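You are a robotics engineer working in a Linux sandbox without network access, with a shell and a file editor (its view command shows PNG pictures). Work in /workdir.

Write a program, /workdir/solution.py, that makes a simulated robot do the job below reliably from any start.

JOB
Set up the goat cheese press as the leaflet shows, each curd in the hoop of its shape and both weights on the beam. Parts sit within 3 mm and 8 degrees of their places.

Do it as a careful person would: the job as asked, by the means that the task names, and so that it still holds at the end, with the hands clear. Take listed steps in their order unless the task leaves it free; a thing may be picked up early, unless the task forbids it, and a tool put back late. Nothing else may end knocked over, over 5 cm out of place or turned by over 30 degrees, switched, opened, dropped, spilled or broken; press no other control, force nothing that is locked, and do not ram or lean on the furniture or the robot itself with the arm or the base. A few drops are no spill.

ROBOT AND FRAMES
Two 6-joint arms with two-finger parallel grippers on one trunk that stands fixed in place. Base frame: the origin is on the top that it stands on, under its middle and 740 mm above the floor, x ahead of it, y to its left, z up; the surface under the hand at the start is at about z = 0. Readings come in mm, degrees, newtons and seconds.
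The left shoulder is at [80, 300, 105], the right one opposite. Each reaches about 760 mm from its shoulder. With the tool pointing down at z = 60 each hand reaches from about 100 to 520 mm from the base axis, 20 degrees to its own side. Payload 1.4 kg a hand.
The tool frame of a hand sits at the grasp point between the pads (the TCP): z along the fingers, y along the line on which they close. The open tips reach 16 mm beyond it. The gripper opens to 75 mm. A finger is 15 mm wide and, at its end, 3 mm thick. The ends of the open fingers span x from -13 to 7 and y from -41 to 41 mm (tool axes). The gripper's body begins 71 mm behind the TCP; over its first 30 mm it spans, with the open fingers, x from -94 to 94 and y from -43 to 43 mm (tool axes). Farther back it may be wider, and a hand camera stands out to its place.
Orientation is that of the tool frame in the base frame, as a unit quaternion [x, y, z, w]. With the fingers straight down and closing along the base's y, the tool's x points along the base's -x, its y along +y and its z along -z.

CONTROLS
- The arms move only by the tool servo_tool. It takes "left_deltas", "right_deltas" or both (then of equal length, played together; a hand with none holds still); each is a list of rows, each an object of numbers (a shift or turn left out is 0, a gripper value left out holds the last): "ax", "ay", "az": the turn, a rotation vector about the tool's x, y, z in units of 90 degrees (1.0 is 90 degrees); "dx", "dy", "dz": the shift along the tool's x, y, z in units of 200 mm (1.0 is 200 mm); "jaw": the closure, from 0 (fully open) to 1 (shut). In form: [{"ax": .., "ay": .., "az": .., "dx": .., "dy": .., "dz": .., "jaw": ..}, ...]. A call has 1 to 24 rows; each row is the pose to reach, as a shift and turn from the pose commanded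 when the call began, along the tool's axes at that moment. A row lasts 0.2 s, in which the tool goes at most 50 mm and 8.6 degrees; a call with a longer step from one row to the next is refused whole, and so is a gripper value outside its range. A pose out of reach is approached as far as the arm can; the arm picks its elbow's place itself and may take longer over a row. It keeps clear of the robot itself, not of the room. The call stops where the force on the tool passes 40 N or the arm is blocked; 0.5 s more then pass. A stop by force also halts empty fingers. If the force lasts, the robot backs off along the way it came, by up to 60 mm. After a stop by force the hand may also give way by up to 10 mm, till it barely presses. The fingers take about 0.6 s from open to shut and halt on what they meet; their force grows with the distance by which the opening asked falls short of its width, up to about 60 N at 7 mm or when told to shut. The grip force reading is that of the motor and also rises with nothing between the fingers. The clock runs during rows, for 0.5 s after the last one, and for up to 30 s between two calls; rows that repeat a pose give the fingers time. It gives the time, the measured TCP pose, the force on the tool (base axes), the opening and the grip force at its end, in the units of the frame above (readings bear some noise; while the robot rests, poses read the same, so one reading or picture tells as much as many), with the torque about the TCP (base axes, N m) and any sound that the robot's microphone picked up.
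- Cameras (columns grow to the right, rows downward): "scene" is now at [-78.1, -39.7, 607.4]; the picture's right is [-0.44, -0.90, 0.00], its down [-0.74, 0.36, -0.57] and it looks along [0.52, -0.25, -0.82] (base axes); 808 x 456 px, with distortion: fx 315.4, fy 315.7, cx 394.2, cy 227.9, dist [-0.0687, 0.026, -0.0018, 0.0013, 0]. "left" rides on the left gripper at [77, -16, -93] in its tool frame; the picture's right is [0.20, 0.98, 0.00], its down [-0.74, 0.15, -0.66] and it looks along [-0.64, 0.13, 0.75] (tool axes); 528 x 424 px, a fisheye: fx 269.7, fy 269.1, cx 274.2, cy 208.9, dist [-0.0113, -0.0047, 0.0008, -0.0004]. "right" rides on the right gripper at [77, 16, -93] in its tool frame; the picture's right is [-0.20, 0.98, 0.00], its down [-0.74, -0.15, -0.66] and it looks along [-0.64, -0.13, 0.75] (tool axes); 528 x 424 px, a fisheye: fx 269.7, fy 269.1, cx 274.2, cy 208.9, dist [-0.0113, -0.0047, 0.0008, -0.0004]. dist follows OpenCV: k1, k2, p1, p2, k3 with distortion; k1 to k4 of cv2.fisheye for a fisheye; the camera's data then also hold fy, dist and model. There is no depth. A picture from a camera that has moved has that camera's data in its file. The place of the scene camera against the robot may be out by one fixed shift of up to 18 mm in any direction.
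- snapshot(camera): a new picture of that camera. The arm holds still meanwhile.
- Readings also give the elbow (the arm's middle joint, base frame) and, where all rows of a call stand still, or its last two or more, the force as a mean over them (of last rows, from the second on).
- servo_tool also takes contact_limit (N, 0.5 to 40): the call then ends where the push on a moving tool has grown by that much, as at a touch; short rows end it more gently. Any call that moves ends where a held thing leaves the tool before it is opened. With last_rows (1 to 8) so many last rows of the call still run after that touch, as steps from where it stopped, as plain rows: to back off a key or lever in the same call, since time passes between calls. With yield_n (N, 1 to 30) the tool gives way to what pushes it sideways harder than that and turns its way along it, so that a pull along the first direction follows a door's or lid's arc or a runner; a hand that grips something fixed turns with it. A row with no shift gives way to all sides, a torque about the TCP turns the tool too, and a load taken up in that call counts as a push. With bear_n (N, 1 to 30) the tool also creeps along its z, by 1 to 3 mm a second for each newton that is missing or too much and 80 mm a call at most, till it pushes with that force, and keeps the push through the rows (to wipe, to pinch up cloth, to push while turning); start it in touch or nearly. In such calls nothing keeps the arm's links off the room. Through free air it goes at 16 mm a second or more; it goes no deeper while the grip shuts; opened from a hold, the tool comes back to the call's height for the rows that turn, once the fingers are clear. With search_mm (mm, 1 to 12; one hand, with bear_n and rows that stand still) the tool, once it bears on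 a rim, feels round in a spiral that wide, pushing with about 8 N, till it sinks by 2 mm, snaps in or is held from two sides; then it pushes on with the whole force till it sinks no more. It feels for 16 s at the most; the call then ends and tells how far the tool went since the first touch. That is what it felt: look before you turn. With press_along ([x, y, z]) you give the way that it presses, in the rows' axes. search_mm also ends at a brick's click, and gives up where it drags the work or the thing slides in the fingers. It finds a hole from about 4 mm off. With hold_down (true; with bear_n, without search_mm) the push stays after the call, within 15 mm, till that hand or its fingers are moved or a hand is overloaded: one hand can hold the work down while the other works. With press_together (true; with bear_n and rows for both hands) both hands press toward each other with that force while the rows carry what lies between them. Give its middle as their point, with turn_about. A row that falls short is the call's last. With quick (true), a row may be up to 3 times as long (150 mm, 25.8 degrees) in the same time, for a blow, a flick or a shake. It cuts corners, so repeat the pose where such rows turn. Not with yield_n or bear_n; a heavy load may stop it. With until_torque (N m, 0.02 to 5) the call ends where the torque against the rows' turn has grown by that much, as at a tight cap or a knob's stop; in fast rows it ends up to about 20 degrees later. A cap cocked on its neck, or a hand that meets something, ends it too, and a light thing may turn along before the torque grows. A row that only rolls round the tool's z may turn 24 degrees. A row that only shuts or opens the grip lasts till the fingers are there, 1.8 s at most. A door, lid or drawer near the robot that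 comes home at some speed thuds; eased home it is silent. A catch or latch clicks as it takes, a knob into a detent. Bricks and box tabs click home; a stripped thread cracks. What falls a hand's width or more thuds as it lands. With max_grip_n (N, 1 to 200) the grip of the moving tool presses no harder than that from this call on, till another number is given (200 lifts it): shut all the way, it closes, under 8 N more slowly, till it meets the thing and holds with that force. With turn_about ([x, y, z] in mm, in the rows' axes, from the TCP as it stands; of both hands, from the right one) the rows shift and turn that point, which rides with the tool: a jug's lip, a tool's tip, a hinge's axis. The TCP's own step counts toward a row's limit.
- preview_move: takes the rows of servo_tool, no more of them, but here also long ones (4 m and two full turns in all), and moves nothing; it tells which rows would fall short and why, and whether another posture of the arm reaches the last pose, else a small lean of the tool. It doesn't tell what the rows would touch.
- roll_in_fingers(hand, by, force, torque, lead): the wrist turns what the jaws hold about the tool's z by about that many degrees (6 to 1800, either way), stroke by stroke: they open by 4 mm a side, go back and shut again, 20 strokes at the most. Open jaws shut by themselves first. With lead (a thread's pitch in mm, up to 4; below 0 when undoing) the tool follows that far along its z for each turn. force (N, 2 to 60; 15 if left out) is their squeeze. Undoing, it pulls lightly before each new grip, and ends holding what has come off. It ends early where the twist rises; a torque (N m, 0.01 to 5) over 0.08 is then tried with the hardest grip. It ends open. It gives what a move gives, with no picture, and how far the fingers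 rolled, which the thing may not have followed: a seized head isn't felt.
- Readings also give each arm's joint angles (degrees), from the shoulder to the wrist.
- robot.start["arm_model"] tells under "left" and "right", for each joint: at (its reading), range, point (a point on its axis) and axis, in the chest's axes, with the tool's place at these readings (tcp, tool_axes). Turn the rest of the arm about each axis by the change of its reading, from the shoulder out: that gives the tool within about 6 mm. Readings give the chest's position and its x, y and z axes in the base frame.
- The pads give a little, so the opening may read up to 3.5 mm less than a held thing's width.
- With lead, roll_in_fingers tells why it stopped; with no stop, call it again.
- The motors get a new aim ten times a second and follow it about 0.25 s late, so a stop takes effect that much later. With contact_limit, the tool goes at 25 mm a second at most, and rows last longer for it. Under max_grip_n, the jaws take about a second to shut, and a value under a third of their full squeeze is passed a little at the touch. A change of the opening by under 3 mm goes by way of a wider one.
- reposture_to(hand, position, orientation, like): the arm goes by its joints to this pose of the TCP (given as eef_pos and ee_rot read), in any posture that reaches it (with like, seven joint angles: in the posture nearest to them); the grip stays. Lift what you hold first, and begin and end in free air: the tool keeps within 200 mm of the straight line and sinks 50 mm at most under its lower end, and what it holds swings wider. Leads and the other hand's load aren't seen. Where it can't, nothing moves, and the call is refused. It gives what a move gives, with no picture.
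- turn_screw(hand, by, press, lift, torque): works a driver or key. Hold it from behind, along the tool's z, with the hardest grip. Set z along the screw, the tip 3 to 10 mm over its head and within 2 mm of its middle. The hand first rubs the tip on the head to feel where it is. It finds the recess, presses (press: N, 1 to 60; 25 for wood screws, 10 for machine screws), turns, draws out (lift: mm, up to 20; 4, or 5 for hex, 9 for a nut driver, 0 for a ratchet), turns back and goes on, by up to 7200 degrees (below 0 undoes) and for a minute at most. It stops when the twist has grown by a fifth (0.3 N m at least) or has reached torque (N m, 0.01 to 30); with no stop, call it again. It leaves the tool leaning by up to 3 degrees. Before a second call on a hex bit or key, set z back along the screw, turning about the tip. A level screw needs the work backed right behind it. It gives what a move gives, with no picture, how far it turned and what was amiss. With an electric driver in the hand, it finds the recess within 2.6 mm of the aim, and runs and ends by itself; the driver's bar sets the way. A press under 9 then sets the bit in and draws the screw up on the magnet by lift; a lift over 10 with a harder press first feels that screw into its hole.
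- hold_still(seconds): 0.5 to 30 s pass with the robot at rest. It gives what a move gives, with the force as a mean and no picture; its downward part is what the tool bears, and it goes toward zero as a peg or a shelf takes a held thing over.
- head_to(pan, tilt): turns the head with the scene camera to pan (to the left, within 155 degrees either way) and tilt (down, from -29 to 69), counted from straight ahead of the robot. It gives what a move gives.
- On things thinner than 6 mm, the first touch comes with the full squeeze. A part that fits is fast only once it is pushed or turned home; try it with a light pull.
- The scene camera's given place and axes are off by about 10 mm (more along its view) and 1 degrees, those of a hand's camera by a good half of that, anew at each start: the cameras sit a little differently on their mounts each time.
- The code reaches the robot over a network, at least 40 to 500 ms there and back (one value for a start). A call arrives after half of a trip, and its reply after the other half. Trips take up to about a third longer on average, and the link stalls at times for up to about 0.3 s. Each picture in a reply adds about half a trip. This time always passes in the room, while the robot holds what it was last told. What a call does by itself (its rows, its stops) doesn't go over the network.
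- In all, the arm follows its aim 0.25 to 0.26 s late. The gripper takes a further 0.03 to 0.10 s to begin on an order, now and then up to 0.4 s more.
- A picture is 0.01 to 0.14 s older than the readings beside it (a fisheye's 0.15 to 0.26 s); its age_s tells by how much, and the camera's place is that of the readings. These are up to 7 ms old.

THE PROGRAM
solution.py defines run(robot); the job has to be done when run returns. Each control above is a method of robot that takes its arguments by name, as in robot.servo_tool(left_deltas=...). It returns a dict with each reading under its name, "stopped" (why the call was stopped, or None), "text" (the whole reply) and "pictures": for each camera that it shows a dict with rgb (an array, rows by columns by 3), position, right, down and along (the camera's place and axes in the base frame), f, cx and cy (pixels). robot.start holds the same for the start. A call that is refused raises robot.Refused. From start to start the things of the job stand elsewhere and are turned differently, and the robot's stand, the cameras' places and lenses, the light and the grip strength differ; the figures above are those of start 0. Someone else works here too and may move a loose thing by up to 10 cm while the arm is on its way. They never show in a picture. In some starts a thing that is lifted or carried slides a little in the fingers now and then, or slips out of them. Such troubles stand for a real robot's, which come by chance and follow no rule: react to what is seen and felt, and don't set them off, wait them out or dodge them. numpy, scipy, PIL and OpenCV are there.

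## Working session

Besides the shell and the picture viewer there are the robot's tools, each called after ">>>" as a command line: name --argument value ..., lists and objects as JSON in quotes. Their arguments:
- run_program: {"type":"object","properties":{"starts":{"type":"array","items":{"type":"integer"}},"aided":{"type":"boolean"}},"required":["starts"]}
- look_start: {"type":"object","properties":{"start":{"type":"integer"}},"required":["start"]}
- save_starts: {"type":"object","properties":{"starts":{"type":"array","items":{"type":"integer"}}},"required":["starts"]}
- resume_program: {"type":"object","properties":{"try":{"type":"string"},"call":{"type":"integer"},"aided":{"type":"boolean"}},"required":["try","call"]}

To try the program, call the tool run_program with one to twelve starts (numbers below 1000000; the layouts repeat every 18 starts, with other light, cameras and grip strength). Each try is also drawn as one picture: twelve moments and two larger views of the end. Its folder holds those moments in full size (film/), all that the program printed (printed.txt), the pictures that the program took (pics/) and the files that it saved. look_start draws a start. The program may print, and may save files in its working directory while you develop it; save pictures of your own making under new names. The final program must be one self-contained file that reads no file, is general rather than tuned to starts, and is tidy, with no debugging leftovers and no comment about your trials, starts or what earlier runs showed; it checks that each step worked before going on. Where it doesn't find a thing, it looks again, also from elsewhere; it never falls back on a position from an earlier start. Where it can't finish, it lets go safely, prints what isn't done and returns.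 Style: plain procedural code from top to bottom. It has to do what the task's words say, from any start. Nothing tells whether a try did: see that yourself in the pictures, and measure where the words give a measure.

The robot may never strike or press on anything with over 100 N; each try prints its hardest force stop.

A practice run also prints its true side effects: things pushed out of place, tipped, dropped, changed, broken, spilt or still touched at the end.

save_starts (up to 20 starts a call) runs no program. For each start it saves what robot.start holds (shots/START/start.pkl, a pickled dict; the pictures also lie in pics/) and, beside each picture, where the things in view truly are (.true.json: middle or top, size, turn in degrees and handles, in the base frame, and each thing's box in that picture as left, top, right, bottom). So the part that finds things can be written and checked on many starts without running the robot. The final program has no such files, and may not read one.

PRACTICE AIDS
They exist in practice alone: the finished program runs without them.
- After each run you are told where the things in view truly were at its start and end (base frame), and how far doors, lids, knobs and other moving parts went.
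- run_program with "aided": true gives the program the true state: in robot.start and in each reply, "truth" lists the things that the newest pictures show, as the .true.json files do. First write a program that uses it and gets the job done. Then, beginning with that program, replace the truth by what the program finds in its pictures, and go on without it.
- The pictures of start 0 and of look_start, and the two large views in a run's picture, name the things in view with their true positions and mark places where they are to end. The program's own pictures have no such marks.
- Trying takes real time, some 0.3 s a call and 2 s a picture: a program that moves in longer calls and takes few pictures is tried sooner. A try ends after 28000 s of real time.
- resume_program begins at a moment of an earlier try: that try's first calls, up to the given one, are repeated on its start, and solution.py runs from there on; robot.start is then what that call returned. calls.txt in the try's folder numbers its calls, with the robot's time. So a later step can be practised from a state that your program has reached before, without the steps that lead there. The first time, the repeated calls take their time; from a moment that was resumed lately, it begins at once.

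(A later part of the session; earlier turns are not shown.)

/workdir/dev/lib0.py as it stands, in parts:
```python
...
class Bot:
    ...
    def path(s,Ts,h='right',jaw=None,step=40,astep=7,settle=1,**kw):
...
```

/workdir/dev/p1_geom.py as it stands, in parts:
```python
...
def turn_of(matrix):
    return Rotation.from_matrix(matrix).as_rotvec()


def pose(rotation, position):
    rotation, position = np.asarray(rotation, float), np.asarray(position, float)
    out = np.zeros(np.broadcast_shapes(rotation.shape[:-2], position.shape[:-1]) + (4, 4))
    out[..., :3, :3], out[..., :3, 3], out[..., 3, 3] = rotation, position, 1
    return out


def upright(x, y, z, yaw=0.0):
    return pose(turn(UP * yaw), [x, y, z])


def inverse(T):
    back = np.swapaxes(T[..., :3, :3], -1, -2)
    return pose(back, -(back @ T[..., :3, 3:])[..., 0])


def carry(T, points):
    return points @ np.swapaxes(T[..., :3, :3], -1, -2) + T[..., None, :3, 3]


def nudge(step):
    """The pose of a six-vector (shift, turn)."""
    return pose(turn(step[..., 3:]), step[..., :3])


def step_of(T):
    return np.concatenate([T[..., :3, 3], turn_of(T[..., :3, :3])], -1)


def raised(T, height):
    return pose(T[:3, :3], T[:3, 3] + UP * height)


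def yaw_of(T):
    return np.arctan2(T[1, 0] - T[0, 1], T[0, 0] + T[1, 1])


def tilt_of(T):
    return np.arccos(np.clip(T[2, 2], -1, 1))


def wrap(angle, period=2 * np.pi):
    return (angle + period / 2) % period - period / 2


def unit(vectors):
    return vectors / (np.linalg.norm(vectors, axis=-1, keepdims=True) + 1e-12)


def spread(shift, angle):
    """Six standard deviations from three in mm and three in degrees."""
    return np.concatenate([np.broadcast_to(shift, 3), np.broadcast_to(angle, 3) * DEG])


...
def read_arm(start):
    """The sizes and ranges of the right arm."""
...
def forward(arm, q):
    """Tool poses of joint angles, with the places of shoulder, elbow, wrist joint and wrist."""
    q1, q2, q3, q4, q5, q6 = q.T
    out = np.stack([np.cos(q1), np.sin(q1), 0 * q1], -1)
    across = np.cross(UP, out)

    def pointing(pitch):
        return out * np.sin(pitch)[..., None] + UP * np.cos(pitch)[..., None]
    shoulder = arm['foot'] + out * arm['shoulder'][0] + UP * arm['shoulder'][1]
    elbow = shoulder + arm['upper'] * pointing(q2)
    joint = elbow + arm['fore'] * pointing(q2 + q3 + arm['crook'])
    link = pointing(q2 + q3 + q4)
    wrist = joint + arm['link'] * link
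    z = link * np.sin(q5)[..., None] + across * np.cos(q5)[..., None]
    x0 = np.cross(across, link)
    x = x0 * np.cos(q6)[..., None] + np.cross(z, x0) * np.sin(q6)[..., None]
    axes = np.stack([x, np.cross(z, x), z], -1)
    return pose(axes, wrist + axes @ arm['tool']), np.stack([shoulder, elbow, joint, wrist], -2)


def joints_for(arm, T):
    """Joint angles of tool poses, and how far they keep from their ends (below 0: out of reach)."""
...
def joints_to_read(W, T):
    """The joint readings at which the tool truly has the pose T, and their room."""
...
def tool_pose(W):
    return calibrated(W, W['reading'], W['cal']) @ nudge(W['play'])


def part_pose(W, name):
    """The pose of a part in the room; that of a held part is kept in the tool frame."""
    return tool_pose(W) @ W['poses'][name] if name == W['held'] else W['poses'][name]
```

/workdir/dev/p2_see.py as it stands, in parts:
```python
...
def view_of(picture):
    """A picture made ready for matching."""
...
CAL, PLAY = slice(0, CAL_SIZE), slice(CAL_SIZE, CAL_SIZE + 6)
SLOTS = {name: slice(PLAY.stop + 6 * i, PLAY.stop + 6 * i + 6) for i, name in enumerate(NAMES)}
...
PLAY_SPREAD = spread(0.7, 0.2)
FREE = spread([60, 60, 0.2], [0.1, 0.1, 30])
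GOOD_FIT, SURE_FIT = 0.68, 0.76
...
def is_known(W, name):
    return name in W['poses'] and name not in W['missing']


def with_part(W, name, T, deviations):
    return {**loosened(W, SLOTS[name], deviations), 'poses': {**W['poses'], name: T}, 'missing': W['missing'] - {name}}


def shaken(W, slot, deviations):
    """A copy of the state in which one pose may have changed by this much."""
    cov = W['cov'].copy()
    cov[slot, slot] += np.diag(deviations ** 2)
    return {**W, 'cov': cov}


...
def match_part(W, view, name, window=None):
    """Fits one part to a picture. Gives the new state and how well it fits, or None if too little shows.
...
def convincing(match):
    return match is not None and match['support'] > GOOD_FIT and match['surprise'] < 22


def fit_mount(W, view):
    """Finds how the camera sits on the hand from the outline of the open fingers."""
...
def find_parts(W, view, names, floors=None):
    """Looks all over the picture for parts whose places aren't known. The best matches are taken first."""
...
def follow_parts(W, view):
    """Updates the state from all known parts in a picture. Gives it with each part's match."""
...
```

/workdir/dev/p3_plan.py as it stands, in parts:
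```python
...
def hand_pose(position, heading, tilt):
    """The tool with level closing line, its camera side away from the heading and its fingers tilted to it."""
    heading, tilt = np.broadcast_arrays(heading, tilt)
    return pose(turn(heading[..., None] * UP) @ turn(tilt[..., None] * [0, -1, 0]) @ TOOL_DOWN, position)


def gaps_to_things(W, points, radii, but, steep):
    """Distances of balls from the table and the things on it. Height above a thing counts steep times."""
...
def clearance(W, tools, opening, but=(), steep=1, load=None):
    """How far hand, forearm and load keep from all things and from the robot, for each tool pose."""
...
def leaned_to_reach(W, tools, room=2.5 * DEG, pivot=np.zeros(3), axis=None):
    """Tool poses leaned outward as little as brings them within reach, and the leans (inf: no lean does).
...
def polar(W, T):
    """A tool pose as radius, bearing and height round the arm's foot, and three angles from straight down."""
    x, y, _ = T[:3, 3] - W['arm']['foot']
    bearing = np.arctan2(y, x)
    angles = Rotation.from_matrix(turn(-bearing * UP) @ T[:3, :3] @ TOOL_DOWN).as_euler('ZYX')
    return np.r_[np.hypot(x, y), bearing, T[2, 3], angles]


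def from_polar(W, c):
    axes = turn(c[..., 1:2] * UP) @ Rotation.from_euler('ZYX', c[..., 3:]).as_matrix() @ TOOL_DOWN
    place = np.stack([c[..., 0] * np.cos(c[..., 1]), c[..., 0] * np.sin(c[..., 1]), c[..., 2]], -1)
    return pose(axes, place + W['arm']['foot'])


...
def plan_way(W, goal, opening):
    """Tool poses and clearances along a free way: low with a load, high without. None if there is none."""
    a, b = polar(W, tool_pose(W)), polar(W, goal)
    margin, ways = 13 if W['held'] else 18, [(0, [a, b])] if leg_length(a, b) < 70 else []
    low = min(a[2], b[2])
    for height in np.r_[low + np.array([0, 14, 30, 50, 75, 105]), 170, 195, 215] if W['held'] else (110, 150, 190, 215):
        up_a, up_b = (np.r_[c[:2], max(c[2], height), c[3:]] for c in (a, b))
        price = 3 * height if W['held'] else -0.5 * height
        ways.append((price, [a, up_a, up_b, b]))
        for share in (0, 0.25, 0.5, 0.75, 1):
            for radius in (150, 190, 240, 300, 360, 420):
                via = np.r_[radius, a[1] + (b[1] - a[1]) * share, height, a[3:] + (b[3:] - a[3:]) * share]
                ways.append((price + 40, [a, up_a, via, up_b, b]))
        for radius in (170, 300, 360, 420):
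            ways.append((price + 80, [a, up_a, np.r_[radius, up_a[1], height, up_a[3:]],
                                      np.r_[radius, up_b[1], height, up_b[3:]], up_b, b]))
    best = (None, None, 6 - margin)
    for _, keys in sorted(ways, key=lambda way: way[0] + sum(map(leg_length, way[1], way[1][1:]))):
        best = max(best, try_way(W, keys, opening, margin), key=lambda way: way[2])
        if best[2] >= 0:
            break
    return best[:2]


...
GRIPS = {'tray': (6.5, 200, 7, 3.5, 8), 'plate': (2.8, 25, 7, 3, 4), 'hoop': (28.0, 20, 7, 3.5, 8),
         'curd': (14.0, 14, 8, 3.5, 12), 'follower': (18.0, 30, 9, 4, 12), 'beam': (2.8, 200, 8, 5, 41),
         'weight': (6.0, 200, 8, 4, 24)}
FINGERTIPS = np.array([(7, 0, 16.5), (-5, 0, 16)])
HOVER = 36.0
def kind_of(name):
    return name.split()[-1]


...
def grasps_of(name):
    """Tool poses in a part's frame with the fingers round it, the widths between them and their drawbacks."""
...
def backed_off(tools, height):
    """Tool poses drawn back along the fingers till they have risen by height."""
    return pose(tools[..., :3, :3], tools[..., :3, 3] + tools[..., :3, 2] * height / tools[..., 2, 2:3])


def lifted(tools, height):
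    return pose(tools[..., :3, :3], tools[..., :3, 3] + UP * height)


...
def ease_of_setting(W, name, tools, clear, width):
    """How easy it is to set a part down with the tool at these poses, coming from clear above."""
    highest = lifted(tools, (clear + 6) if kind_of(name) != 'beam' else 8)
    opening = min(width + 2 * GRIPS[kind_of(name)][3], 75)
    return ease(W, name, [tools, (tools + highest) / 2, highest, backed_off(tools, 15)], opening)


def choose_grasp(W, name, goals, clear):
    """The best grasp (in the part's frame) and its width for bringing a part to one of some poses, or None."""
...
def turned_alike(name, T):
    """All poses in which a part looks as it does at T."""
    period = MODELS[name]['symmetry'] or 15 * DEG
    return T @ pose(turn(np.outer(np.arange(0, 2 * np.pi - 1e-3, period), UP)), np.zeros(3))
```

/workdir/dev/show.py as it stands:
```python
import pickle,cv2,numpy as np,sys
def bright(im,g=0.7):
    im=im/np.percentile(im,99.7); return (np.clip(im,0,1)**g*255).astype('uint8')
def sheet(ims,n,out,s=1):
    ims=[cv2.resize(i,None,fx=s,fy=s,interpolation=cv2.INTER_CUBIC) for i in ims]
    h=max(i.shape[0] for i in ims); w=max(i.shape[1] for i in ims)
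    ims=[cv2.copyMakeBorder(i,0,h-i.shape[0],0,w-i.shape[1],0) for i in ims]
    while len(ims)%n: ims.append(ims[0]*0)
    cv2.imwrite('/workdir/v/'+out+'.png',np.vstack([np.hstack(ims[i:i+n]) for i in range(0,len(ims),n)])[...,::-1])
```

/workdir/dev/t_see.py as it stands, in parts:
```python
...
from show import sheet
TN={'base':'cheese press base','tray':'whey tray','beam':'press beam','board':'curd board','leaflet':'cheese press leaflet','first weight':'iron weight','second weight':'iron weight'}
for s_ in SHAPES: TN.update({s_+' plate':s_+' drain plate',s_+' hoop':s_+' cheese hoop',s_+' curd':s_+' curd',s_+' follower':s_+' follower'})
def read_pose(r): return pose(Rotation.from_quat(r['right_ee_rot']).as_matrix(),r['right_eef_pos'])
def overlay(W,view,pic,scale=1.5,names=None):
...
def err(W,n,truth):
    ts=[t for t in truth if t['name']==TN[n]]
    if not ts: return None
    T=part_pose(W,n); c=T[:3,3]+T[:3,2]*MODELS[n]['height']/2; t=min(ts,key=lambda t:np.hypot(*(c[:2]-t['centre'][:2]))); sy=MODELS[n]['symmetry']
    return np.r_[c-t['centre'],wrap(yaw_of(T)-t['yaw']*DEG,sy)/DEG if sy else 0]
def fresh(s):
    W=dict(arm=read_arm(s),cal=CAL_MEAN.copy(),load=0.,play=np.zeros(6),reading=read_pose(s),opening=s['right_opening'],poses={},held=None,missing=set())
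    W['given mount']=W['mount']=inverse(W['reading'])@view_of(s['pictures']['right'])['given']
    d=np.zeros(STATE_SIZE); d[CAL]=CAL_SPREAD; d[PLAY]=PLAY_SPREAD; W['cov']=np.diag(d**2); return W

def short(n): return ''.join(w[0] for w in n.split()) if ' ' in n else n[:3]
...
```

```bash
cd /workdir/dev; sed -i 's/q1, q2, q3, q4, q5, q6 = q.T/q1, q2, q3, q4, q5, q6 = np.moveaxis(q, -1, 0)/' p1_geom.py
export OMP_NUM_THREADS=1; time (python3 t_plan.py '[1,4,8]' 1 > /tmp/o2 & python3 t_plan.py '[0,7,13]' 1; wait; cat /tmp/o2)
```

```text
0: tra:t-0,h84,c18/30,z147,n46,g15,8s sp:t30,h-96,c15/14,z90,n50,g14,4s rp:t30,h54,c15/13,z65,n26,g12 op:t-10,h84,c13/16,z65,n45,g14,2s sh:t-0,h84,c27/26,z65,n28,g12 rh:t-0,h-36,c38/20,z65,n39,g12 oh:t-0,h84,c60/30,z65,n54,g12,2s sc:t15,h-6,c27/9,z97,n46,g9,3s rc:t15,h9,c34/9,z97,n56,g9,3s oc:t30,h-6,c92/10,z97,n49,g9,3s sf:t25,h-21,c74/25,z122,n63,g12,4s rf:t10,h24,c74/18,z122,n40,g12,3s of:t-0,h-6,c52/27,z121,n42,g12,3s bea:t-0,h84,c12/20,z150,n50,g15,9s fw:t25,h9,c27/28,z172,n46,g15,4s 
7: tra:t-0,h79,c27/30,z146,n45,g15,6s sp:t30,h-101,c15/14,z65,n48,g14,3s rp:t30,h49,c15/13,z90,n31,g12,2s op:t5,h-11,c16/15,z65,n36,g14 sh:t-0,h79,c28/26,z65,n26,g12 rh:t-0,h-41,c113/20,z65,n50,g12 oh:t-0,h79,c32/30,z65,n59,g12,2s rc:t30,h19,c31/10,z97,n58,g9,3s oc:t50,h-11,c69/10,z97,n54,g9,2s sf:t20,h-11,c75/22,z122,n58,g12,4s rf:t-0,h4,c73/18,z121,n38,g12,3s of:t-0,h4,c51/27,z121,n44,g12,3s bea:t5,h79,c13/20,z160,n51,g15,9s fw:t25,h19,c27/28,z172,n47,g15,2s sw:t15,h-11,c27/25,z170,n41,g15,2s 
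13: tra:t-0,h97,c27/30,z31,n32,g13 sp:t30,h-83,c15/14,z65,n42,g14 rp:t-5,h-38,c13/11,z65,n31,g12 op:t-10,h-83,c13/16,z65,n31,g14 sh:t-0,h97,c28/26,z65,n32,g12 rh:t-0,h-23,c59/20,z65,n49,g12 oh:t-0,h-83,c37/25,z65,n55,g12,2s sc:t10,h7,c27/8,z97,n46,g9,3s rc:t25,h22,c41/9,z97,n58,g9,3s oc:t35,h7,c92/10,z97,n56,g9,3s sf:t20,h-8,c75/23,z122,n58,g12,4s rf:t-0,h22,c73/18,z121,n36,g12,3s of:t-0,h-8,c56/27,z122,n41,g12,3s bea:t-0,h-83,c12/20,z166,n39,g15,6s fw:t25,h22,c27/28,z172,n49,g15,3s 
1: tra:t-0,h95,c27/30,z152,n48,g15,9s sp:t30,h-85,c15/14,z65,n44,g14,2s rp:t-5,h-40,c13/11,z65,n34,g12,2s op:t-10,h95,c13/16,z65,n53,g14,2s sh:t-0,h95,c34/26,z65,n34,g12,2s rh:t-0,h-25,c29/20,z65,n51,g12,2s oh:t-0,h95,c41/30,z65,n48,g12,2s sc:t20,h5,c27/9,z97,n46,g9,3s rc:t30,h20,c37/10,z97,n59,g9,3s oc:t45,h5,c62/10,z97,n54,g9,3s sf:t20,h-10,c55/23,z122,n62,g12,4s rf:t5,h20,c73/20,z121,n41,g12,3s of:t-0,h5,c62/27,z121,n44,g12,3s bea:t-0,h95,c12/20,z154,n53,g15,9s fw:t25,h20,c27/28,z172,n48,g15,4s 
4: tra:t-0,h96,c27/30,z31,n38,g14,2s sp:t30,h-84,c15/14,z65,n42,g14,2s rp:t-5,h-39,c13/11,z65,n33,g12 op:t-0,h6,c13/15,z65,n38,g14,2s sh:t-0,h96,c33/26,z65,n30,g12 rh:t-0,h-24,c113/20,z65,n53,g12,2s oh:t-0,h-84,c58/25,z65,n57,g12,2s sc:t20,h6,c27/9,z97,n46,g9,3s rc:t30,h21,c36/10,z97,n58,g9,2s oc:t45,h-12,c54/10,z97,n52,g9,2s sf:t20,h-24,c55/22,z122,n59,g12,3s rf:t5,h21,c73/20,z121,n37,g12,2s of:t-0,h-9,c48/27,z121,n43,g12,3s bea:t-0,h-84,c12/20,z166,n37,g15,6s fw:t25,h21,c27/28,z172,n50,g15,3s 
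8: tra:t-0,h80,c27/30,z148,n48,g15,6s sp:t30,h-100,c15/14,z65,n45,g14,2s rp:t30,h50,c15/13,z90,n32,g12 op:t10,h62,c13/15,z65,n45,g14 sh:t-0,h80,c28/26,z65,n26,g12 rh:t-0,h-40,c17/20,z65,n47,g12 oh:t-0,h80,c55/30,z65,n48,g12 sc:t15,h-10,c27/9,z97,n48,g9,2s rc:t25,h20,c30/9,z97,n55,g9,2s oc:t40,h-10,c53/10,z97,n51,g9,3s sf:t25,h-10,c75/23,z122,n61,g12,4s rf:t10,h20,c74/18,z122,n38,g12,3s of:t-0,h5,c73/27,z122,n44,g12,3s bea:t5,h80,c13/20,z161,n52,g15,8s fw:t40,h20,c20/28,z173,n51,g11,4s 
real	2m21.265s
user	4m27.110s
sys	0m6.645s
```

```bash
cd /workdir/dev; python3 - <<'E'
s=open('p3_plan.py').read()
s=s.replace('''    best = (None, None, 6 - margin)
''','''        for side in (-125, 125) if W['held'] else ():
            beside = polar(W, pose(goal[:3, :3], goal[:3, 3] + (goal @ W['poses'][W['held']])[:3, 1] * side))
            beside[2] = up_b[2]
            ways.append((price + 20, [a, up_a, beside, up_b, b]))
    best = (None, None, 6 - margin)
''')
open('p3_plan.py','w').write(s)
E
cat > p4_job.py <<'E'
from p3_plan import *


# ---------------------------------------------------------------- moving and looking

def read_pose(reply, hand='right'):
    return pose(Rotation.from_quat(reply[hand + '_ee_rot']).as_matrix(), reply[hand + '_eef_pos'])


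def note_reading(W, reading):
    """Takes in a new reading. The play in the joints is forgotten as the arm moves."""
    moved = step_of(inverse(W['reading']) @ reading)
    keep = np.exp(-np.linalg.norm(moved[:3]) / 60 - np.linalg.norm(moved[3:]) / (15 * DEG) - 0.05)
    W['cov'][PLAY, :] *= keep
    W['cov'][:, PLAY] *= keep
    W.update(shaken(W, PLAY, PLAY_SPREAD * (1 + 2 * W['load']) * np.sqrt(1 - keep ** 2)),
             play=W['play'] * keep, reading=reading)


def row_to(start, goal):
    step = step_of(inverse(start) @ goal) / np.repeat([200, 90 * DEG], 3)
    return dict(zip(('dx', 'dy', 'dz', 'ax', 'ay', 'az'), step.tolist()))


def servo(W, rows, **options):
    """One call of the right arm. Gives why it was stopped, if it was."""
    reply = W['robot'].servo_tool(right_deltas=rows, **options)
    note_reading(W, read_pose(reply))
    W['opening'], W['force'] = reply['right_opening'], np.array(reply['right_force'])
    return reply['stopped']


def set_jaws(W, opening, squeeze=200):
    return servo(W, [{'jaw': float(np.clip(1 - opening / 75, 0, 1))}] * 2, max_grip_n=squeeze)


def drive(W, tools, paces, **options):
    """Moves through true tool poses from the present one on, at so many mm a row. Gives why it was stopped."""
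    q = joints_to_read(W, tools)[0]
    q[0] = joints_for(W['arm'], W['reading'])[0]
    readings = forward(W['arm'], q)[0]
    steps = step_of(inverse(readings[:-1]) @ readings[1:])
    lengths = np.maximum(np.linalg.norm(steps[:, :3], axis=1), np.linalg.norm(steps[:, 3:], axis=1) * 5.5 / DEG)
    gone = np.cumsum(lengths) - lengths / 2
    paces = np.minimum(np.broadcast_to(paces, len(q))[1:], 7 + 0.7 * np.minimum(gone, lengths.sum() - gone))
    times = np.r_[0, np.cumsum(lengths / paces + 1e-6)]
    ticks = np.linspace(0, times[-1], int(np.ceil(times[-1])) + 1)[1:]
    goals = forward(W['arm'], np.stack([np.interp(np.r_[ticks, ticks[-1]], times, joint) for joint in q.T], -1))[0]
    for some in np.array_split(goals, (len(goals) - 1) // 24 + 1):
        stopped = servo(W, [row_to(W['reading'], goal) for goal in some], **options)
        if stopped:
            return stopped
    return None


def glide(W, goal, pace=10, **options):
    """Moves in a straight line, leaning only where the arm's reach asks for it."""
    start = tool_pose(W)
    step = step_of(inverse(start) @ goal)
    shares = np.linspace(0, 1, int(np.linalg.norm(step[:3]) / 6) + 2)
    return drive(W, leaned_to_reach(W, start @ nudge(shares[:, None] * step), 0.2 * DEG)[0], pace, **options)


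def miss(W, goal):
    """How far the tool is from a pose, in mm at a finger's length."""
    step = step_of(inverse(goal) @ tool_pose(W))
    return max(np.linalg.norm(step[:3]), np.linalg.norm(step[3:]) * 60)


def settle(W, goal, within=0.6, **options):
    """Glides to a pose and makes up for what the soft joints leave of the way."""
    for _ in range(3):
        if miss(W, goal) < within:
            break
        stopped = glide(W, goal, **options)
        if stopped:
            return stopped
    return None


def travel(W, goal):
    """Goes to a pose by a free way. Gives what kept it from that, if anything."""
    tools, gaps = plan_way(W, goal, W['opening'])
    if tools is None:
        return 'no free way'
    ways = unit(np.diff(tools[:, :3, 3], axis=0))
    bends = np.r_[0, np.linalg.norm(np.diff(ways, axis=0), axis=1), 0]
    bends = np.convolve(np.minimum(bends, 1), [0.3, 0.7, 1, 0.7, 0.3])[2:-2]
    paces = np.clip(gaps * 1.6, 12, 26 if W['held'] else 34) / (1 + 1.5 * np.minimum(bends, 1))
    return drive(W, tools, paces)


def take_view(W):
    view = view_of(W['robot'].snapshot(camera='right')['pictures']['right'])
    note_reading(W, view['given'] @ inverse(W['given mount']))
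    return view


def look(W, seek=()):
    """Takes a picture, brings all that it shows up to date and seeks the named parts if they are missing.

    Gives the names of the parts that were matched."""
    view = take_view(W)
    state, matches = follow_parts(W, view)
    standing = [convincing(match) for name, match in matches.items() if match and name != W['held']]
    if sum(standing) < len(standing) / 2:
        other = follow_parts(shaken(W, PLAY, spread(4, 1.2)), view)
        if sum(map(convincing, other[1].values())) > sum(map(convincing, matches.values())) + 1:
            state, matches = other
    W.update(state)
    matched = {name for name, match in matches.items() if convincing(match)}
    for name, match in matches.items():
        if name in matched or match is None or name == 'leaflet':
            continue
        if name == W['held']:
            looser = spread([5, 5, 5], 6)
        elif name in W['seated']:
            looser = spread([1.5, 1.5, 1], 2)
        else:
            looser = spread([6, 6, 0], [0, 0, 8])
        again = match_part(shaken(W, SLOTS[name], looser), view, name)
        if convincing(again) and (again['support'] > SURE_FIT or again['support'] > match['support'] + 0.15):
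            W.update(again['state'])
            matched.add(name)
        elif match['support'] < 0.5 and match['share'] > 0.55 and name != W['held'] and name not in W['seated']:
            W['missing'] = W['missing'] | {name}
            seek = [*seek, name]
    for _ in range(2):
        wanted = [name for name in NAMES if name in seek and not is_known(W, name)]
        W.update(find_parts(W, view, wanted) if wanted else {})
        found = {name for name in wanted if is_known(W, name)}
        matched |= found
        if not found:
            break
    return matched


# Where the hand stands to look over the table: radius, bearing, height and its heading from straight out.
LOOKOUTS = [(300, 0, 205, 0), (290, 42, 205, 0), (210, 62, 195, -20), (200, 20, 195, 75), (200, -20, 195, -75),
            (210, -62, 195, 20), (330, -48, 205, 0), (380, -20, 205, 20), (380, 35, 205, -20), (300, 70, 205, -60),
            (300, -70, 205, 60), (180, 0, 190, 0)]


def lookout(W, place):
    radius, bearing, height, heading = place
    return leaned_to_reach(W, from_polar(W, np.array([[radius, bearing * DEG, height, heading * DEG, 0, 0]])), 5 * DEG)[0][0]


def search(W, names):
    """Looks from place to place till all the named parts are found. Tells whether they are."""
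    places = LOOKOUTS
    if len(names) == 1 and names[0] in W['poses']:
        places = sorted(places, key=lambda place: np.linalg.norm(
            carry(lookout(W, place), np.array([[-60, 0, 160]]))[0, :2] - W['poses'][names[0]][:2, 3]))
    for place in places:
        if all(is_known(W, name) for name in names):
            break
        if not travel(W, lookout(W, place)):
            look(W, names)
    return all(is_known(W, name) for name in names)


def start_up(robot):
    """Parks the left arm, finds how the camera sits on the right hand and raises that hand."""
    start = robot.start
    view = view_of(start['pictures']['right'])
    deviations = np.r_[CAL_SPREAD, PLAY_SPREAD, np.zeros(6 * len(NAMES))]
    W = dict(robot=robot, arm=read_arm(start), reading=read_pose(start), opening=start['right_opening'],
             cal=CAL_MEAN, play=np.zeros(6), cov=np.diag(deviations ** 2), load=0.0,
             poses={}, missing=set(), seated=set(), held=None)
    W['given mount'] = inverse(W['reading']) @ view['given']
    W['mount'], support = fit_mount(W, view)

    left = read_pose(start, 'left')
    step = step_of(inverse(left) @ hand_pose(np.array([340, 320, 240]), 0.0, 25 * DEG))
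    count = int(max(np.linalg.norm(step[:3]) / 25, np.linalg.norm(step[3:]) / (5 * DEG))) + 1
    robot.servo_tool(left_deltas=[row_to(np.eye(4), nudge(step * (i + 1) / count)) for i in range(count)])

    here = polar(W, tool_pose(W))
    glide(W, lookout(W, (here[0], here[1] / DEG, 205, here[3] / DEG)), 20)
    mount, other = fit_mount(W, take_view(W))
    W['mount'] = mount if other > support else W['mount']
    return W


# ---------------------------------------------------------------- the seats

PLATE_TOP, HOOP_FOOT, HOOP_HEIGHT, CURD_HEIGHT, FOLLOWER_HEIGHT, RING_HEIGHT = 15.0, 7.2, 50.0, 30.0, 40.0, 3.5
STACK = {'plate': 0.0, 'hoop': HOOP_FOOT, 'curd': PLATE_TOP, 'follower': PLATE_TOP + CURD_HEIGHT}
BEAM_FOOT = SLAB_TOP + TRAY_FLOOR + STACK['follower'] + FOLLOWER_HEIGHT


def level(T):
    return upright(*T[:3, 3], yaw_of(T))


def seat_of(W, name):
    """The pose in which a part belongs, going by the part that holds it in place."""
    kind, base = kind_of(name), level(W['poses']['base'])
    if kind == 'tray':
        return base @ upright(0, 0, SLAB_TOP, 0 if base[1, 0] < 0 else np.pi)
    if kind == 'beam':
        return base @ upright(0, 0, BEAM_FOOT)
    if kind == 'weight':
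        beam = level(W['poses']['beam'])
        return beam @ upright(PEG_PLACE * np.sign(beam[1, 0]) * (1 if name.startswith('first') else -1), 0, 16)
    shape, tray = name.split()[0], level(W['poses']['tray'])
    seat = upright(*carry(tray, np.array([[RING_PLACES[shape], 0, 0]]))[0, :2],
                   base[2, 3] + SLAB_TOP + TRAY_FLOOR + STACK[kind], yaw_of(tray))
    if kind == 'plate':
        return seat
    holder = W['poses'][shape + (' plate' if kind == 'hoop' else ' hoop')]
    off = seat[:2, 3] - holder[:2, 3]
    period = MODELS[name]['symmetry']
    twist = wrap(yaw_of(holder) - yaw_of(seat), period) if period else 0
    return upright(*(holder[:2, 3] + off * min(1, 0.4 / np.linalg.norm(off))), seat[2, 3], yaw_of(seat) + twist)


def seat_error(W, name):
    """How far a part is from its seat: sideways and in height (mm), in tilt and in turn (degrees)."""
    T, seat, period = part_pose(W, name), seat_of(W, name), MODELS[name]['symmetry']
    return np.array([np.linalg.norm(T[:2, 3] - seat[:2, 3]), T[2, 3] - seat[2, 3], tilt_of(T) / DEG,
                     wrap(yaw_of(T) - yaw_of(seat), period) / DEG if period else 0])


def is_seated(W, name):
    return (np.abs(seat_error(W, name)) < [2.8, 2.2, 3.5, 6.5]).all()


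def letting_go_pose(W, name, in_hand):
    """The seat, raised as far as the fingertips need to stay clear of a hoop's rim or a ring of the tray."""
    seat, kind = seat_of(W, name), kind_of(name)
    if kind not in ('plate', 'curd', 'follower'):
        return seat
    rim = RING_HEIGHT if kind == 'plate' else HOOP_FOOT + HOOP_HEIGHT + 2 - STACK[kind]
    return raised(seat, max(0, rim - carry(inverse(in_hand), FINGERTIPS)[:, 2].min()))


def seat_goals(W, name, in_hand=None):
    """All poses in which a part may be let go over its seat."""
    in_hand = inverse(grasps_of(name)[0][4]) if in_hand is None else in_hand
    goal = letting_go_pose(W, name, in_hand)
    return goal[None] if name == 'tray' else turned_alike(name, goal)


def resting_goals(W, name):
    """Free places within easy reach where a part can be put down to be taken up anew."""
    here, radius = part_pose(W, name)[:2, 3], MODELS[name]['radius']
    others = [other for other in W['poses'] if other != name]
    spots = []
    if kind_of(name) == 'curd' and is_known(W, 'board'):
        spots = carry(W['poses']['board'], np.array([(x, 0, BOARD_TOP) for x in (-80, 0, 80)]))
        gaps = gaps_to_things(W, spots + UP * 15, np.zeros(3), [name, 'board'], 9)
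        spots = list(spots[(gaps > radius + 20) & (np.linalg.norm(spots[:, :2] - here, axis=1) > 40)])
    table = from_polar(W, np.array([(r, a * DEG, 0, 0, 0, 0) for r in range(140, 440, 30) for a in range(-72, 66, 6)]))[:, :3, 3]
    table = table[gaps_to_things(W, table + UP * 12, np.zeros(len(table)), [name], 99) > min(radius + 14, 44)]
    spots += list(table[np.argsort(np.linalg.norm(table[:, :2] - here, axis=1))][:24:3])
    return np.array([upright(*spot, yaw) for spot in spots for yaw in np.arange(12) * 30 * DEG])


# ---------------------------------------------------------------- taking and setting down

def release(W, width, gap, deviations):
    """Opens the fingers a little; the part that they held now stands by itself."""
    name = W['held']
    W.update(with_part(W, name, part_pose(W, name), deviations), held=None, load=0.0)
    set_jaws(W, width + 2 * gap)


def lose(W):
    """The part has left the fingers and has to be found again."""
    name = W['held']
    T = part_pose(W, name)
    W.update(with_part(W, name, upright(*T[:2, 3], 0, yaw_of(T)), FREE), held=None, load=0.0)
    W['missing'] = W['missing'] | {name}
    set_jaws(W, 75)


def still_held(W):
    return W['opening'] > W['width'] - max(2.5, W['width'] / 4)


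def pick_up(W, name):
    """Takes a part and lifts it a little. Tells whether it is in the hand."""
    _, squeeze, gap, _, depth = GRIPS[kind_of(name)]
    for _ in range(4):
        chosen = choose_grasp(W, name, seat_goals(W, name), depth) or choose_grasp(W, name, resting_goals(W, name), 0)
        if chosen is None:
            print(f'No way to take the {name} where it is.')
            return False
        (grasp, width), planned = chosen, W['poses'][name]
        opening = min(width + 2 * gap, 75)
        if abs(W['opening'] - opening) > 2:
            set_jaws(W, opening)
        if travel(W, backed_off(planned @ grasp, HOVER)):
            return False
        seen = name in look(W, [name])
        if not is_known(W, name):
            return False
        moved = step_of(inverse(planned) @ W['poses'][name])
        if MODELS[name]['symmetry'] == 0:
            W['poses'][name] = W['poses'][name] @ upright(0, 0, 0, -moved[5])
        elif abs(moved[5]) > 6 * DEG:
            continue
        if np.linalg.norm(moved[:3]) < 9:
            break
    else:
        return False

    settle(W, backed_off(W['poses'][name] @ grasp, HOVER), 2.5)
    planned = W['poses'][name]
    stopped = glide(W, backed_off(planned @ grasp, 3), contact_limit=18)
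    look(W, [name])
    if stopped or not is_known(W, name) or np.linalg.norm((W['poses'][name] - planned)[:3, 3]) > 5:
        glide(W, backed_off(tool_pose(W), HOVER))
        return False
    settle(W, W['poses'][name] @ grasp, 0.7)
    in_hand = inverse(tool_pose(W)) @ W['poses'][name]
    set_jaws(W, 0, squeeze)
    if not width - 5 < W['opening'] < width + 3 or W['opening'] < 1:
        set_jaws(W, opening)
        W.update(shaken(W, SLOTS[name], spread([3, 3, 0], [0, 0, 6])))
        glide(W, backed_off(tool_pose(W), HOVER))
        return False

    in_hand[1, 3] = inverse(grasp)[1, 3]
    W['seated'].discard(name)
    W.update(with_part(W, name, in_hand, spread(1.2, [2, 2, 3])), held=name, load=MODELS[name]['mass'],
             width=W['opening'])
    ground = part_pose(W, name)[2, 3]
    glide(W, lifted(tool_pose(W), depth + 8) if ground > SLAB_TOP - 3 else backed_off(tool_pose(W), 14))
    if still_held(W):
        look(W)
        return True
    lose(W)
    return False


def tool_for(W, goal):
    """The tool pose that gives the held part a pose, leaned a little where that is out of reach."""
    in_hand = W['poses'][W['held']]
    axis = goal[:3, 0] if W['held'] == 'beam' else None
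    return leaned_to_reach(W, (goal @ inverse(in_hand))[None], 1.0 * DEG, in_hand[:3, 3], axis)[0][0]


def nearest_alike(name, goal, T):
    """Of the poses that look like goal, the one that is turned least from T."""
    period = MODELS[name]['symmetry']
    twist = yaw_of(T) - yaw_of(goal)
    return goal @ upright(0, 0, 0, twist - wrap(twist, period) if period else twist)


def set_in_seat(W, name, planned):
    """Lines the held part up over its seat, lowers it and lets go. Tells whether it came to that."""
    _, _, _, gap, depth = GRIPS[kind_of(name)]

    def goal(height):
        return raised(nearest_alike(name, letting_go_pose(W, name, W['poses'][name]), planned), height)
    if travel(W, tool_for(W, goal(depth + 10))) or not still_held(W):
        return False
    for _ in range(3):
        W.update(shaken(W, SLOTS[name], spread(0.5, 0.7)))
        for height in (depth + 10, *[depth + 3] * 4):
            look(W)
            off = part_pose(W, name)[:3, 3] - goal(depth + 3)[:3, 3]
            if height < depth + 5 and np.hypot(*off[:2]) < 0.6 and miss(W, tool_for(W, goal(depth + 3))) < 1.5:
                break
            if np.hypot(*off[:2]) > 5:
                settle(W, tool_for(W, goal(max(depth + 3 + off[2], depth + 10))), 2)
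            settle(W, tool_for(W, goal(depth + 3)), 0.4)
            if not still_held(W):
                return False
        heights = np.linspace(depth + 3, -0.5, int(depth / 4) + 2)
        stopped = drive(W, np.array([tool_for(W, goal(height)) for height in heights]), 5, contact_limit=18)
        W.update(shaken(shaken(W, PLAY, spread(1.5, 0.5)), SLOTS[name], spread(1, 1.5)))
        look(W)
        if part_pose(W, name)[2, 3] - goal(0)[2, 3] < min(2.5, depth / 2):
            break
        glide(W, tool_for(W, goal(depth + 8)))
    else:
        return False
    drop = goal(0)[2, 3] - seat_of(W, name)[2, 3]
    release(W, W['width'], gap, spread([1, 1, 2], 2))
    W['poses'][name] = level(raised(W['poses'][name], -drop))
    W['seated'].add(name)
    return True


def set_aside(W, name):
    """Puts the held part down on a free place."""
    goals = resting_goals(W, name)
    scores = ease_of_setting(W, name, goals @ inverse(W['poses'][name]), 8, W['width'])
    goal = goals[(scores - np.linalg.norm(goals[:, :2, 3] - W['arm']['foot'][:2], axis=1) / 60).argmax()]
    travel(W, tool_for(W, raised(goal, 16)))
    if not still_held(W):
        return
    look(W)
    glide(W, tool_for(W, raised(goal, -0.5)), 5, contact_limit=18)
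    release(W, W['width'], GRIPS[kind_of(name)][2], FREE * [0.04, 0.04, 1, 1, 1, 0.2])
    W['poses'][name] = upright(*W['poses'][name][:2, 3], goal[2, 3], yaw_of(W['poses'][name]))


def withdraw(W):
    """Draws the open fingers back from a part."""
    tool = tool_pose(W)
    ways = [np.array([move(tool, height) for height in (10, 20, 30, 42)]) for move in (backed_off, lifted)]
    glide(W, max(ways, key=lambda way: clearance(W, leaned_to_reach(W, way)[0], W['opening'])[1:].min())[-1], 12)


def put_in_place(W, name):
    """Brings one part to its seat, trying again where it slips, moves or sits wrongly."""
    for _ in range(8):
        if not search(W, [name]) or not search(W, ['base']):
            return False
        if not pick_up(W, name):
            continue
        goals = seat_goals(W, name, W['poses'][name])
        scores = ease_of_setting(W, name, goals @ inverse(W['poses'][name]), GRIPS[kind_of(name)][4], W['width'])
        if not (scores.max() > 0 and set_in_seat(W, name, goals[scores.argmax()])) and still_held(W):
            set_aside(W, name)
        if W['held']:
            lose(W)
        withdraw(W)
        seen = name in look(W, [name])
        if name in W['seated'] and is_seated(W, name):
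            return True
    return False


STEPS = (['tray'] + [f'{shape} {kind}' for kind in STACK for shape in ('square', 'round', 'oval')]
         + ['beam', 'first weight', 'second weight'])


def run(robot):
    W = start_up(robot)
    search(W, NAMES)
    for i, name in enumerate(STEPS):
        if not put_in_place(W, name):
            print('Not done:', ', '.join(STEPS[i:]))
            break
    travel(W, lookout(W, LOOKOUTS[1]))
E
cat > dbg.py <<'E'
"""dev wrapper: logs calls, pickles states and pictures"""
import os,time,pickle,traceback,functools
import p4_job as J
from p4_job import *
from t_see import short,err,TN
LOG=open('dbg.txt','w',buffering=1); G=dict(n=0,pic=0,truth={},t0=time.time(),t=0)
def say(*a): print(*a,file=LOG)
def f(a,d=1): return '['+' '.join(f'{x:.{d}f}' for x in np.ravel(a))+']'
def dump(W): return {k:v for k,v in W.items() if k!='robot'}
class Proxy:
    def __init__(s,r): s.r=r; s.start=r.start; s.Refused=r.Refused
    def __getattr__(s,k):
        def call(**kw):
            out=getattr(s.r,k)(**kw); G['n']+=1; G['t']=out.get('t',G['t'])
            if out.get('truth'): G['truth']=out['truth']
            if k=='snapshot': G['last']=out['pictures'].get('right')
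            elif 'right_deltas' in kw:
                rows=kw['right_deltas']; r=rows[-1]; o={a:b for a,b in kw.items() if a!='right_deltas'}
                say(f"  #{G['n']} t{G['t']:.0f} {len(rows)}r {np.linalg.norm([r.get(a,0)*200 for a in('dx','dy','dz')]):.1f}mm",r.get('jaw',''),o or '','->',f(out['right_eef_pos']),'F',f(out['right_force']),'op',out['right_opening'],out['right_gripper_force'],'STOP '+str(out['stopped']) if out['stopped'] else '',*[l for l in out['text'].split('\n') if any(w in l.lower() for w in('sound','short','heard','thud','click'))])
            return out
        return call
def wrap_(name,after=None):
    fn=getattr(J,name)
    @functools.wraps(fn)
    def g(W,*a,**k):
        if after is None: say(f"{name} {a[0] if a and isinstance(a[0],str) else ''} (call {G['n']}, real {time.time()-G['t0']:.0f}s)")
        if name=='put_in_place': pickle.dump(dump(W),open(f"state_{G['n']}.pkl",'wb'))
        pre=pickle.dumps(dump(W)) if name=='look' else None
        out=fn(W,*a,**k)
        if after: after(W,out,pre,a)
        else: say(f"{name} -> {out}")
        return out
    setattr(J,name,g)
_fp=J.follow_parts
def fp(W,view):
    out=_fp(W,view); G['ms']=out[1]; return out
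J.follow_parts=fp
def after_look(W,out,pre,a):
    G['pic']+=1; pickle.dump(dict(pre=pickle.loads(pre),post=dump(W),pic=G['last'],truth=G['truth'],args=a),open(f"look_{G['pic']:03d}.pkl",'wb'))
    s=' '.join(f"{short(n)}{'' if convincing(m) else '+' if n in out else '!'}{m['support']*100:.0f}/{m['surprise']:.0f}" for n,m in G['ms'].items() if m)
    new=[short(n) for n in out if n not in G['ms']]
    say(f" L{G['pic']} {s}",'new '+','.join(new) if new else '','MISSING '+str(W['missing']) if W['missing'] else '','play',f(W['play'][:3]),f"tool {f(tool_pose(W)[:3,3])}")
    n=G.get('name')
    if n and is_known(W,n) and is_known(W,'base') and (W['held'] or n in W['seated']):
        T=part_pose(W,n); S=J.seat_of(W,n); s=f"    {short(n)} vs seat {f(T[:3,3]-S[:3,3])} {f(J.seat_error(W,n)[2:])}"
        if W['held']: s+=f" inhand {f(W['poses'][n][:3,3])} {f(turn_of(W['poses'][n][:3,:3]@G['R0'].T)/DEG) if 'R0' in G else ''}"; G.setdefault('R0',W['poses'][n][:3,:3])
        e,b=err(W,n,G['truth']) if G['truth'] else None,err(W,'base',G['truth']) if G['truth'] else None
        if e is not None: t=min([t for t in G['truth'] if t['name']==TN[n]],key=lambda t:np.linalg.norm(T[:2,3]-t['centre'][:2])); s+=f" | truth z {t['foot_top_z']} tilt {t['tilt']} err {f(e-(b if b is not None else 0))}"
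        say(s)
    if not W['held']: G.pop('R0',None)
wrap_('look',after_look)
for n in ('put_in_place','pick_up','set_in_seat','set_aside','lose','travel'): wrap_(n)
_pp=J.put_in_place
def pp(W,name):
    G['name']=name; out=_pp(W,name); print(name,out,f(J.seat_error(W,name)),f"call {G['n']}"); return out
J.put_in_place=pp
def guarded(fn,robot):
    try: fn(Proxy(robot))
    except Exception: say(traceback.format_exc()); print(traceback.format_exc()[-700:])
    print('real',round(time.time()-G['t0']),'sim',G['t'],'calls',G['n'],'looks',G['pic'])
E
cat > ../solution.py <<'E'
import os; os.environ['OMP_NUM_THREADS']='1'; os.environ['OPENBLAS_NUM_THREADS']='1'
import sys; sys.path.insert(0,'/workdir/dev')
import dbg
def run(robot):
    dbg.J.STEPS[:]=dbg.J.STEPS[:4]
    dbg.guarded(dbg.J.run,robot)
E
cd /tmp && python3 -c "
import sys; sys.path.insert(0,'/workdir'); import solution"
```

```text
(no output)
```

>>> run_program --starts '[0,1]' --aided true

```text
start 0: the program ran to its end; ended at 239 s after 116 calls; force stops 0; side effects: none; picture: runs/006_start0/film.png
truly, at the start (base frame, mm): cheese press base middle [310.0, -290.0, 76.0], turned -96.0 degrees; whey tray middle [452.0, -115.0, 8.0], turned -89.0 degrees; round drain plate middle [244.0, -54.0, 8.0], turned -67.0 degrees; round cheese hoop middle [137.0, -471.0, 25.0], turned -114.0 degrees; round curd middle [317.0, -724.0, 23.0], turned -87.0 degrees; round follower middle [337.0, 66.0, 20.0], turned -71.0 degrees; oval drain plate middle [239.0, -512.0, 8.0], turned -73.0 degrees; oval cheese hoop middle [231.0, 61.0, 25.0], turned -82.0 degrees; oval curd middle [402.0, -730.0, 23.0], turned -103.0 degrees; oval follower middle [352.0, -586.0, 20.0], turned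 -73.0 degrees; square drain plate middle [355.0, -68.0, 8.0], turned -84.0 degrees; square cheese hoop middle [357.0, -502.0, 25.0], turned -96.0 degrees; square curd middle [232.0, -719.0, 23.0], turned -90.0 degrees; square follower middle [316.0, 176.0, 20.0], turned -109.0 degrees; press beam middle [436.0, -454.0, 20.0], turned -87.0 degrees; iron weight middle [459.0, 63.0, 16.0], turned -102.0 degrees
truly, at the end (base frame, mm): cheese press base middle [310.0, -290.0, 76.0], turned -96.0 degrees; whey tray middle [311.0, -289.0, 30.0], turned -95.0 degrees; round drain plate middle [319.0, -212.0, 34.0], turned -70.0 degrees; round cheese hoop middle [137.0, -471.0, 25.0], turned -114.0 degrees; round curd middle [317.0, -724.0, 23.0], turned -87.0 degrees; round follower middle [337.0, 66.0, 20.0], turned -71.0 degrees; oval drain plate middle [312.0, -291.0, 34.0], turned 84.0 degrees; oval cheese hoop middle [231.0, 61.0, 25.0], turned -82.0 degrees; square drain plate middle [304.0, -367.0, 34.0], turned 174.0 degrees; square cheese hoop middle [357.0, -502.0, 25.0], turned -96.0 degrees; square curd middle [232.0, -719.0, 23.0], turned -90.0 degrees; square follower middle [316.0, 176.0, 20.0], turned -109.0 degrees; press beam middle [436.0, -454.0, 20.0], turned -87.0 degrees; iron weight middle [459.0, 63.0, 16.0], turned -102.0 degrees; iron weight middle [528.0, -298.0, 16.0], turned -107.0 degrees; cheese press leaflet middle [690.0, -133.0, 133.0], turned -90.0 degrees
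tray True [0.7 -0.0 1.4 0.3] call 50
square plate True [1.3 0.2 0.0 -0.1] call 75
round plate True [0.7 1.1 0.0 0.0] call 94
oval plate True [0.3 0.6 0.0 0.3] call 115
real 483 sim 238.6 calls 116 looks 39

start 1: the program ran to its end; ended at 182 s after 90 calls; force stops 1, the hardest at 44 N; side effects: press tray is still touched; picture: runs/006_start1/film.png
truly, at the start (base frame, mm): cheese press base middle [279.0, -271.0, 76.0], turned -85.0 degrees; whey tray middle [450.0, -101.0, 8.0], turned -87.0 degrees; round drain plate middle [257.0, -45.0, 8.0], turned -85.0 degrees; round cheese hoop middle [255.0, -622.0, 25.0], turned -103.0 degrees; round curd middle [437.0, -707.0, 23.0], turned -77.0 degrees; round follower middle [263.0, 81.0, 20.0], turned -96.0 degrees; oval drain plate middle [161.0, -508.0, 8.0], turned -79.0 degrees; oval cheese hoop middle [187.0, 33.0, 25.0], turned -88.0 degrees; oval curd middle [522.0, -698.0, 23.0], turned -93.0 degrees; oval follower middle [334.0, -601.0, 20.0], turned -99.0 degrees; square drain plate middle [340.0, -38.0, 8.0], turned -90.0 degrees; square cheese hoop middle [311.0, -522.0, 25.0], turned -82.0 degrees; square curd middle [353.0, -717.0, 23.0], turned -80.0 degrees; square follower middle [271.0, 173.0, 20.0], turned -118.0 degrees; press beam middle [439.0, -421.0, 20.0], turned -92.0 degrees; iron weight middle [444.0, 95.0, 16.0], turned -56.0 degrees
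truly, at the end (base frame, mm): cheese press base middle [280.0, -270.0, 76.0], turned -86.0 degrees; whey tray middle [215.0, -250.0, 37.0], turned -123.0 degrees; round drain plate middle [257.0, -45.0, 8.0], turned -85.0 degrees; round cheese hoop middle [255.0, -622.0, 25.0], turned -103.0 degrees; round follower middle [263.0, 81.0, 20.0], turned -96.0 degrees; oval drain plate middle [161.0, -508.0, 8.0], turned -79.0 degrees; oval cheese hoop middle [187.0, 33.0, 25.0], turned -88.0 degrees; oval curd middle [522.0, -698.0, 23.0], turned -93.0 degrees; square drain plate middle [340.0, -38.0, 8.0], turned -90.0 degrees; square cheese hoop middle [311.0, -522.0, 25.0], turned -82.0 degrees; square follower middle [271.0, 173.0, 20.0], turned -118.0 degrees; press beam middle [439.0, -421.0, 20.0], turned -92.0 degrees; iron weight middle [444.0, 95.0, 16.0], turned -56.0 degrees; iron weight middle [527.0, -440.0, 16.0], turned -62.0 degrees
ed_to_reach(W, start @ nudge(shares[:, None] * step), 0.2 * DEG)[0], pace, **options)
  File "/workdir/dev/p4_job.py", line 50, in drive
    stopped = servo(W, [row_to(W['reading'], goal) for goal in some], **options)
  File "/workdir/dev/p4_job.py", line 27, in servo
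    reply = W['robot'].servo_tool(right_deltas=rows, **options)
  File "/workdir/dev/dbg.py", line 14, in call
    out=getattr(s.r,k)(**kw); G['n']+=1; G['t']=out.get('t',G['t'])
           ~~~~~~~~~~~~^^
Refused: row 1 steps farther than a row can; nothing moved

real 380 sim 181.1 calls 89 looks 29
```

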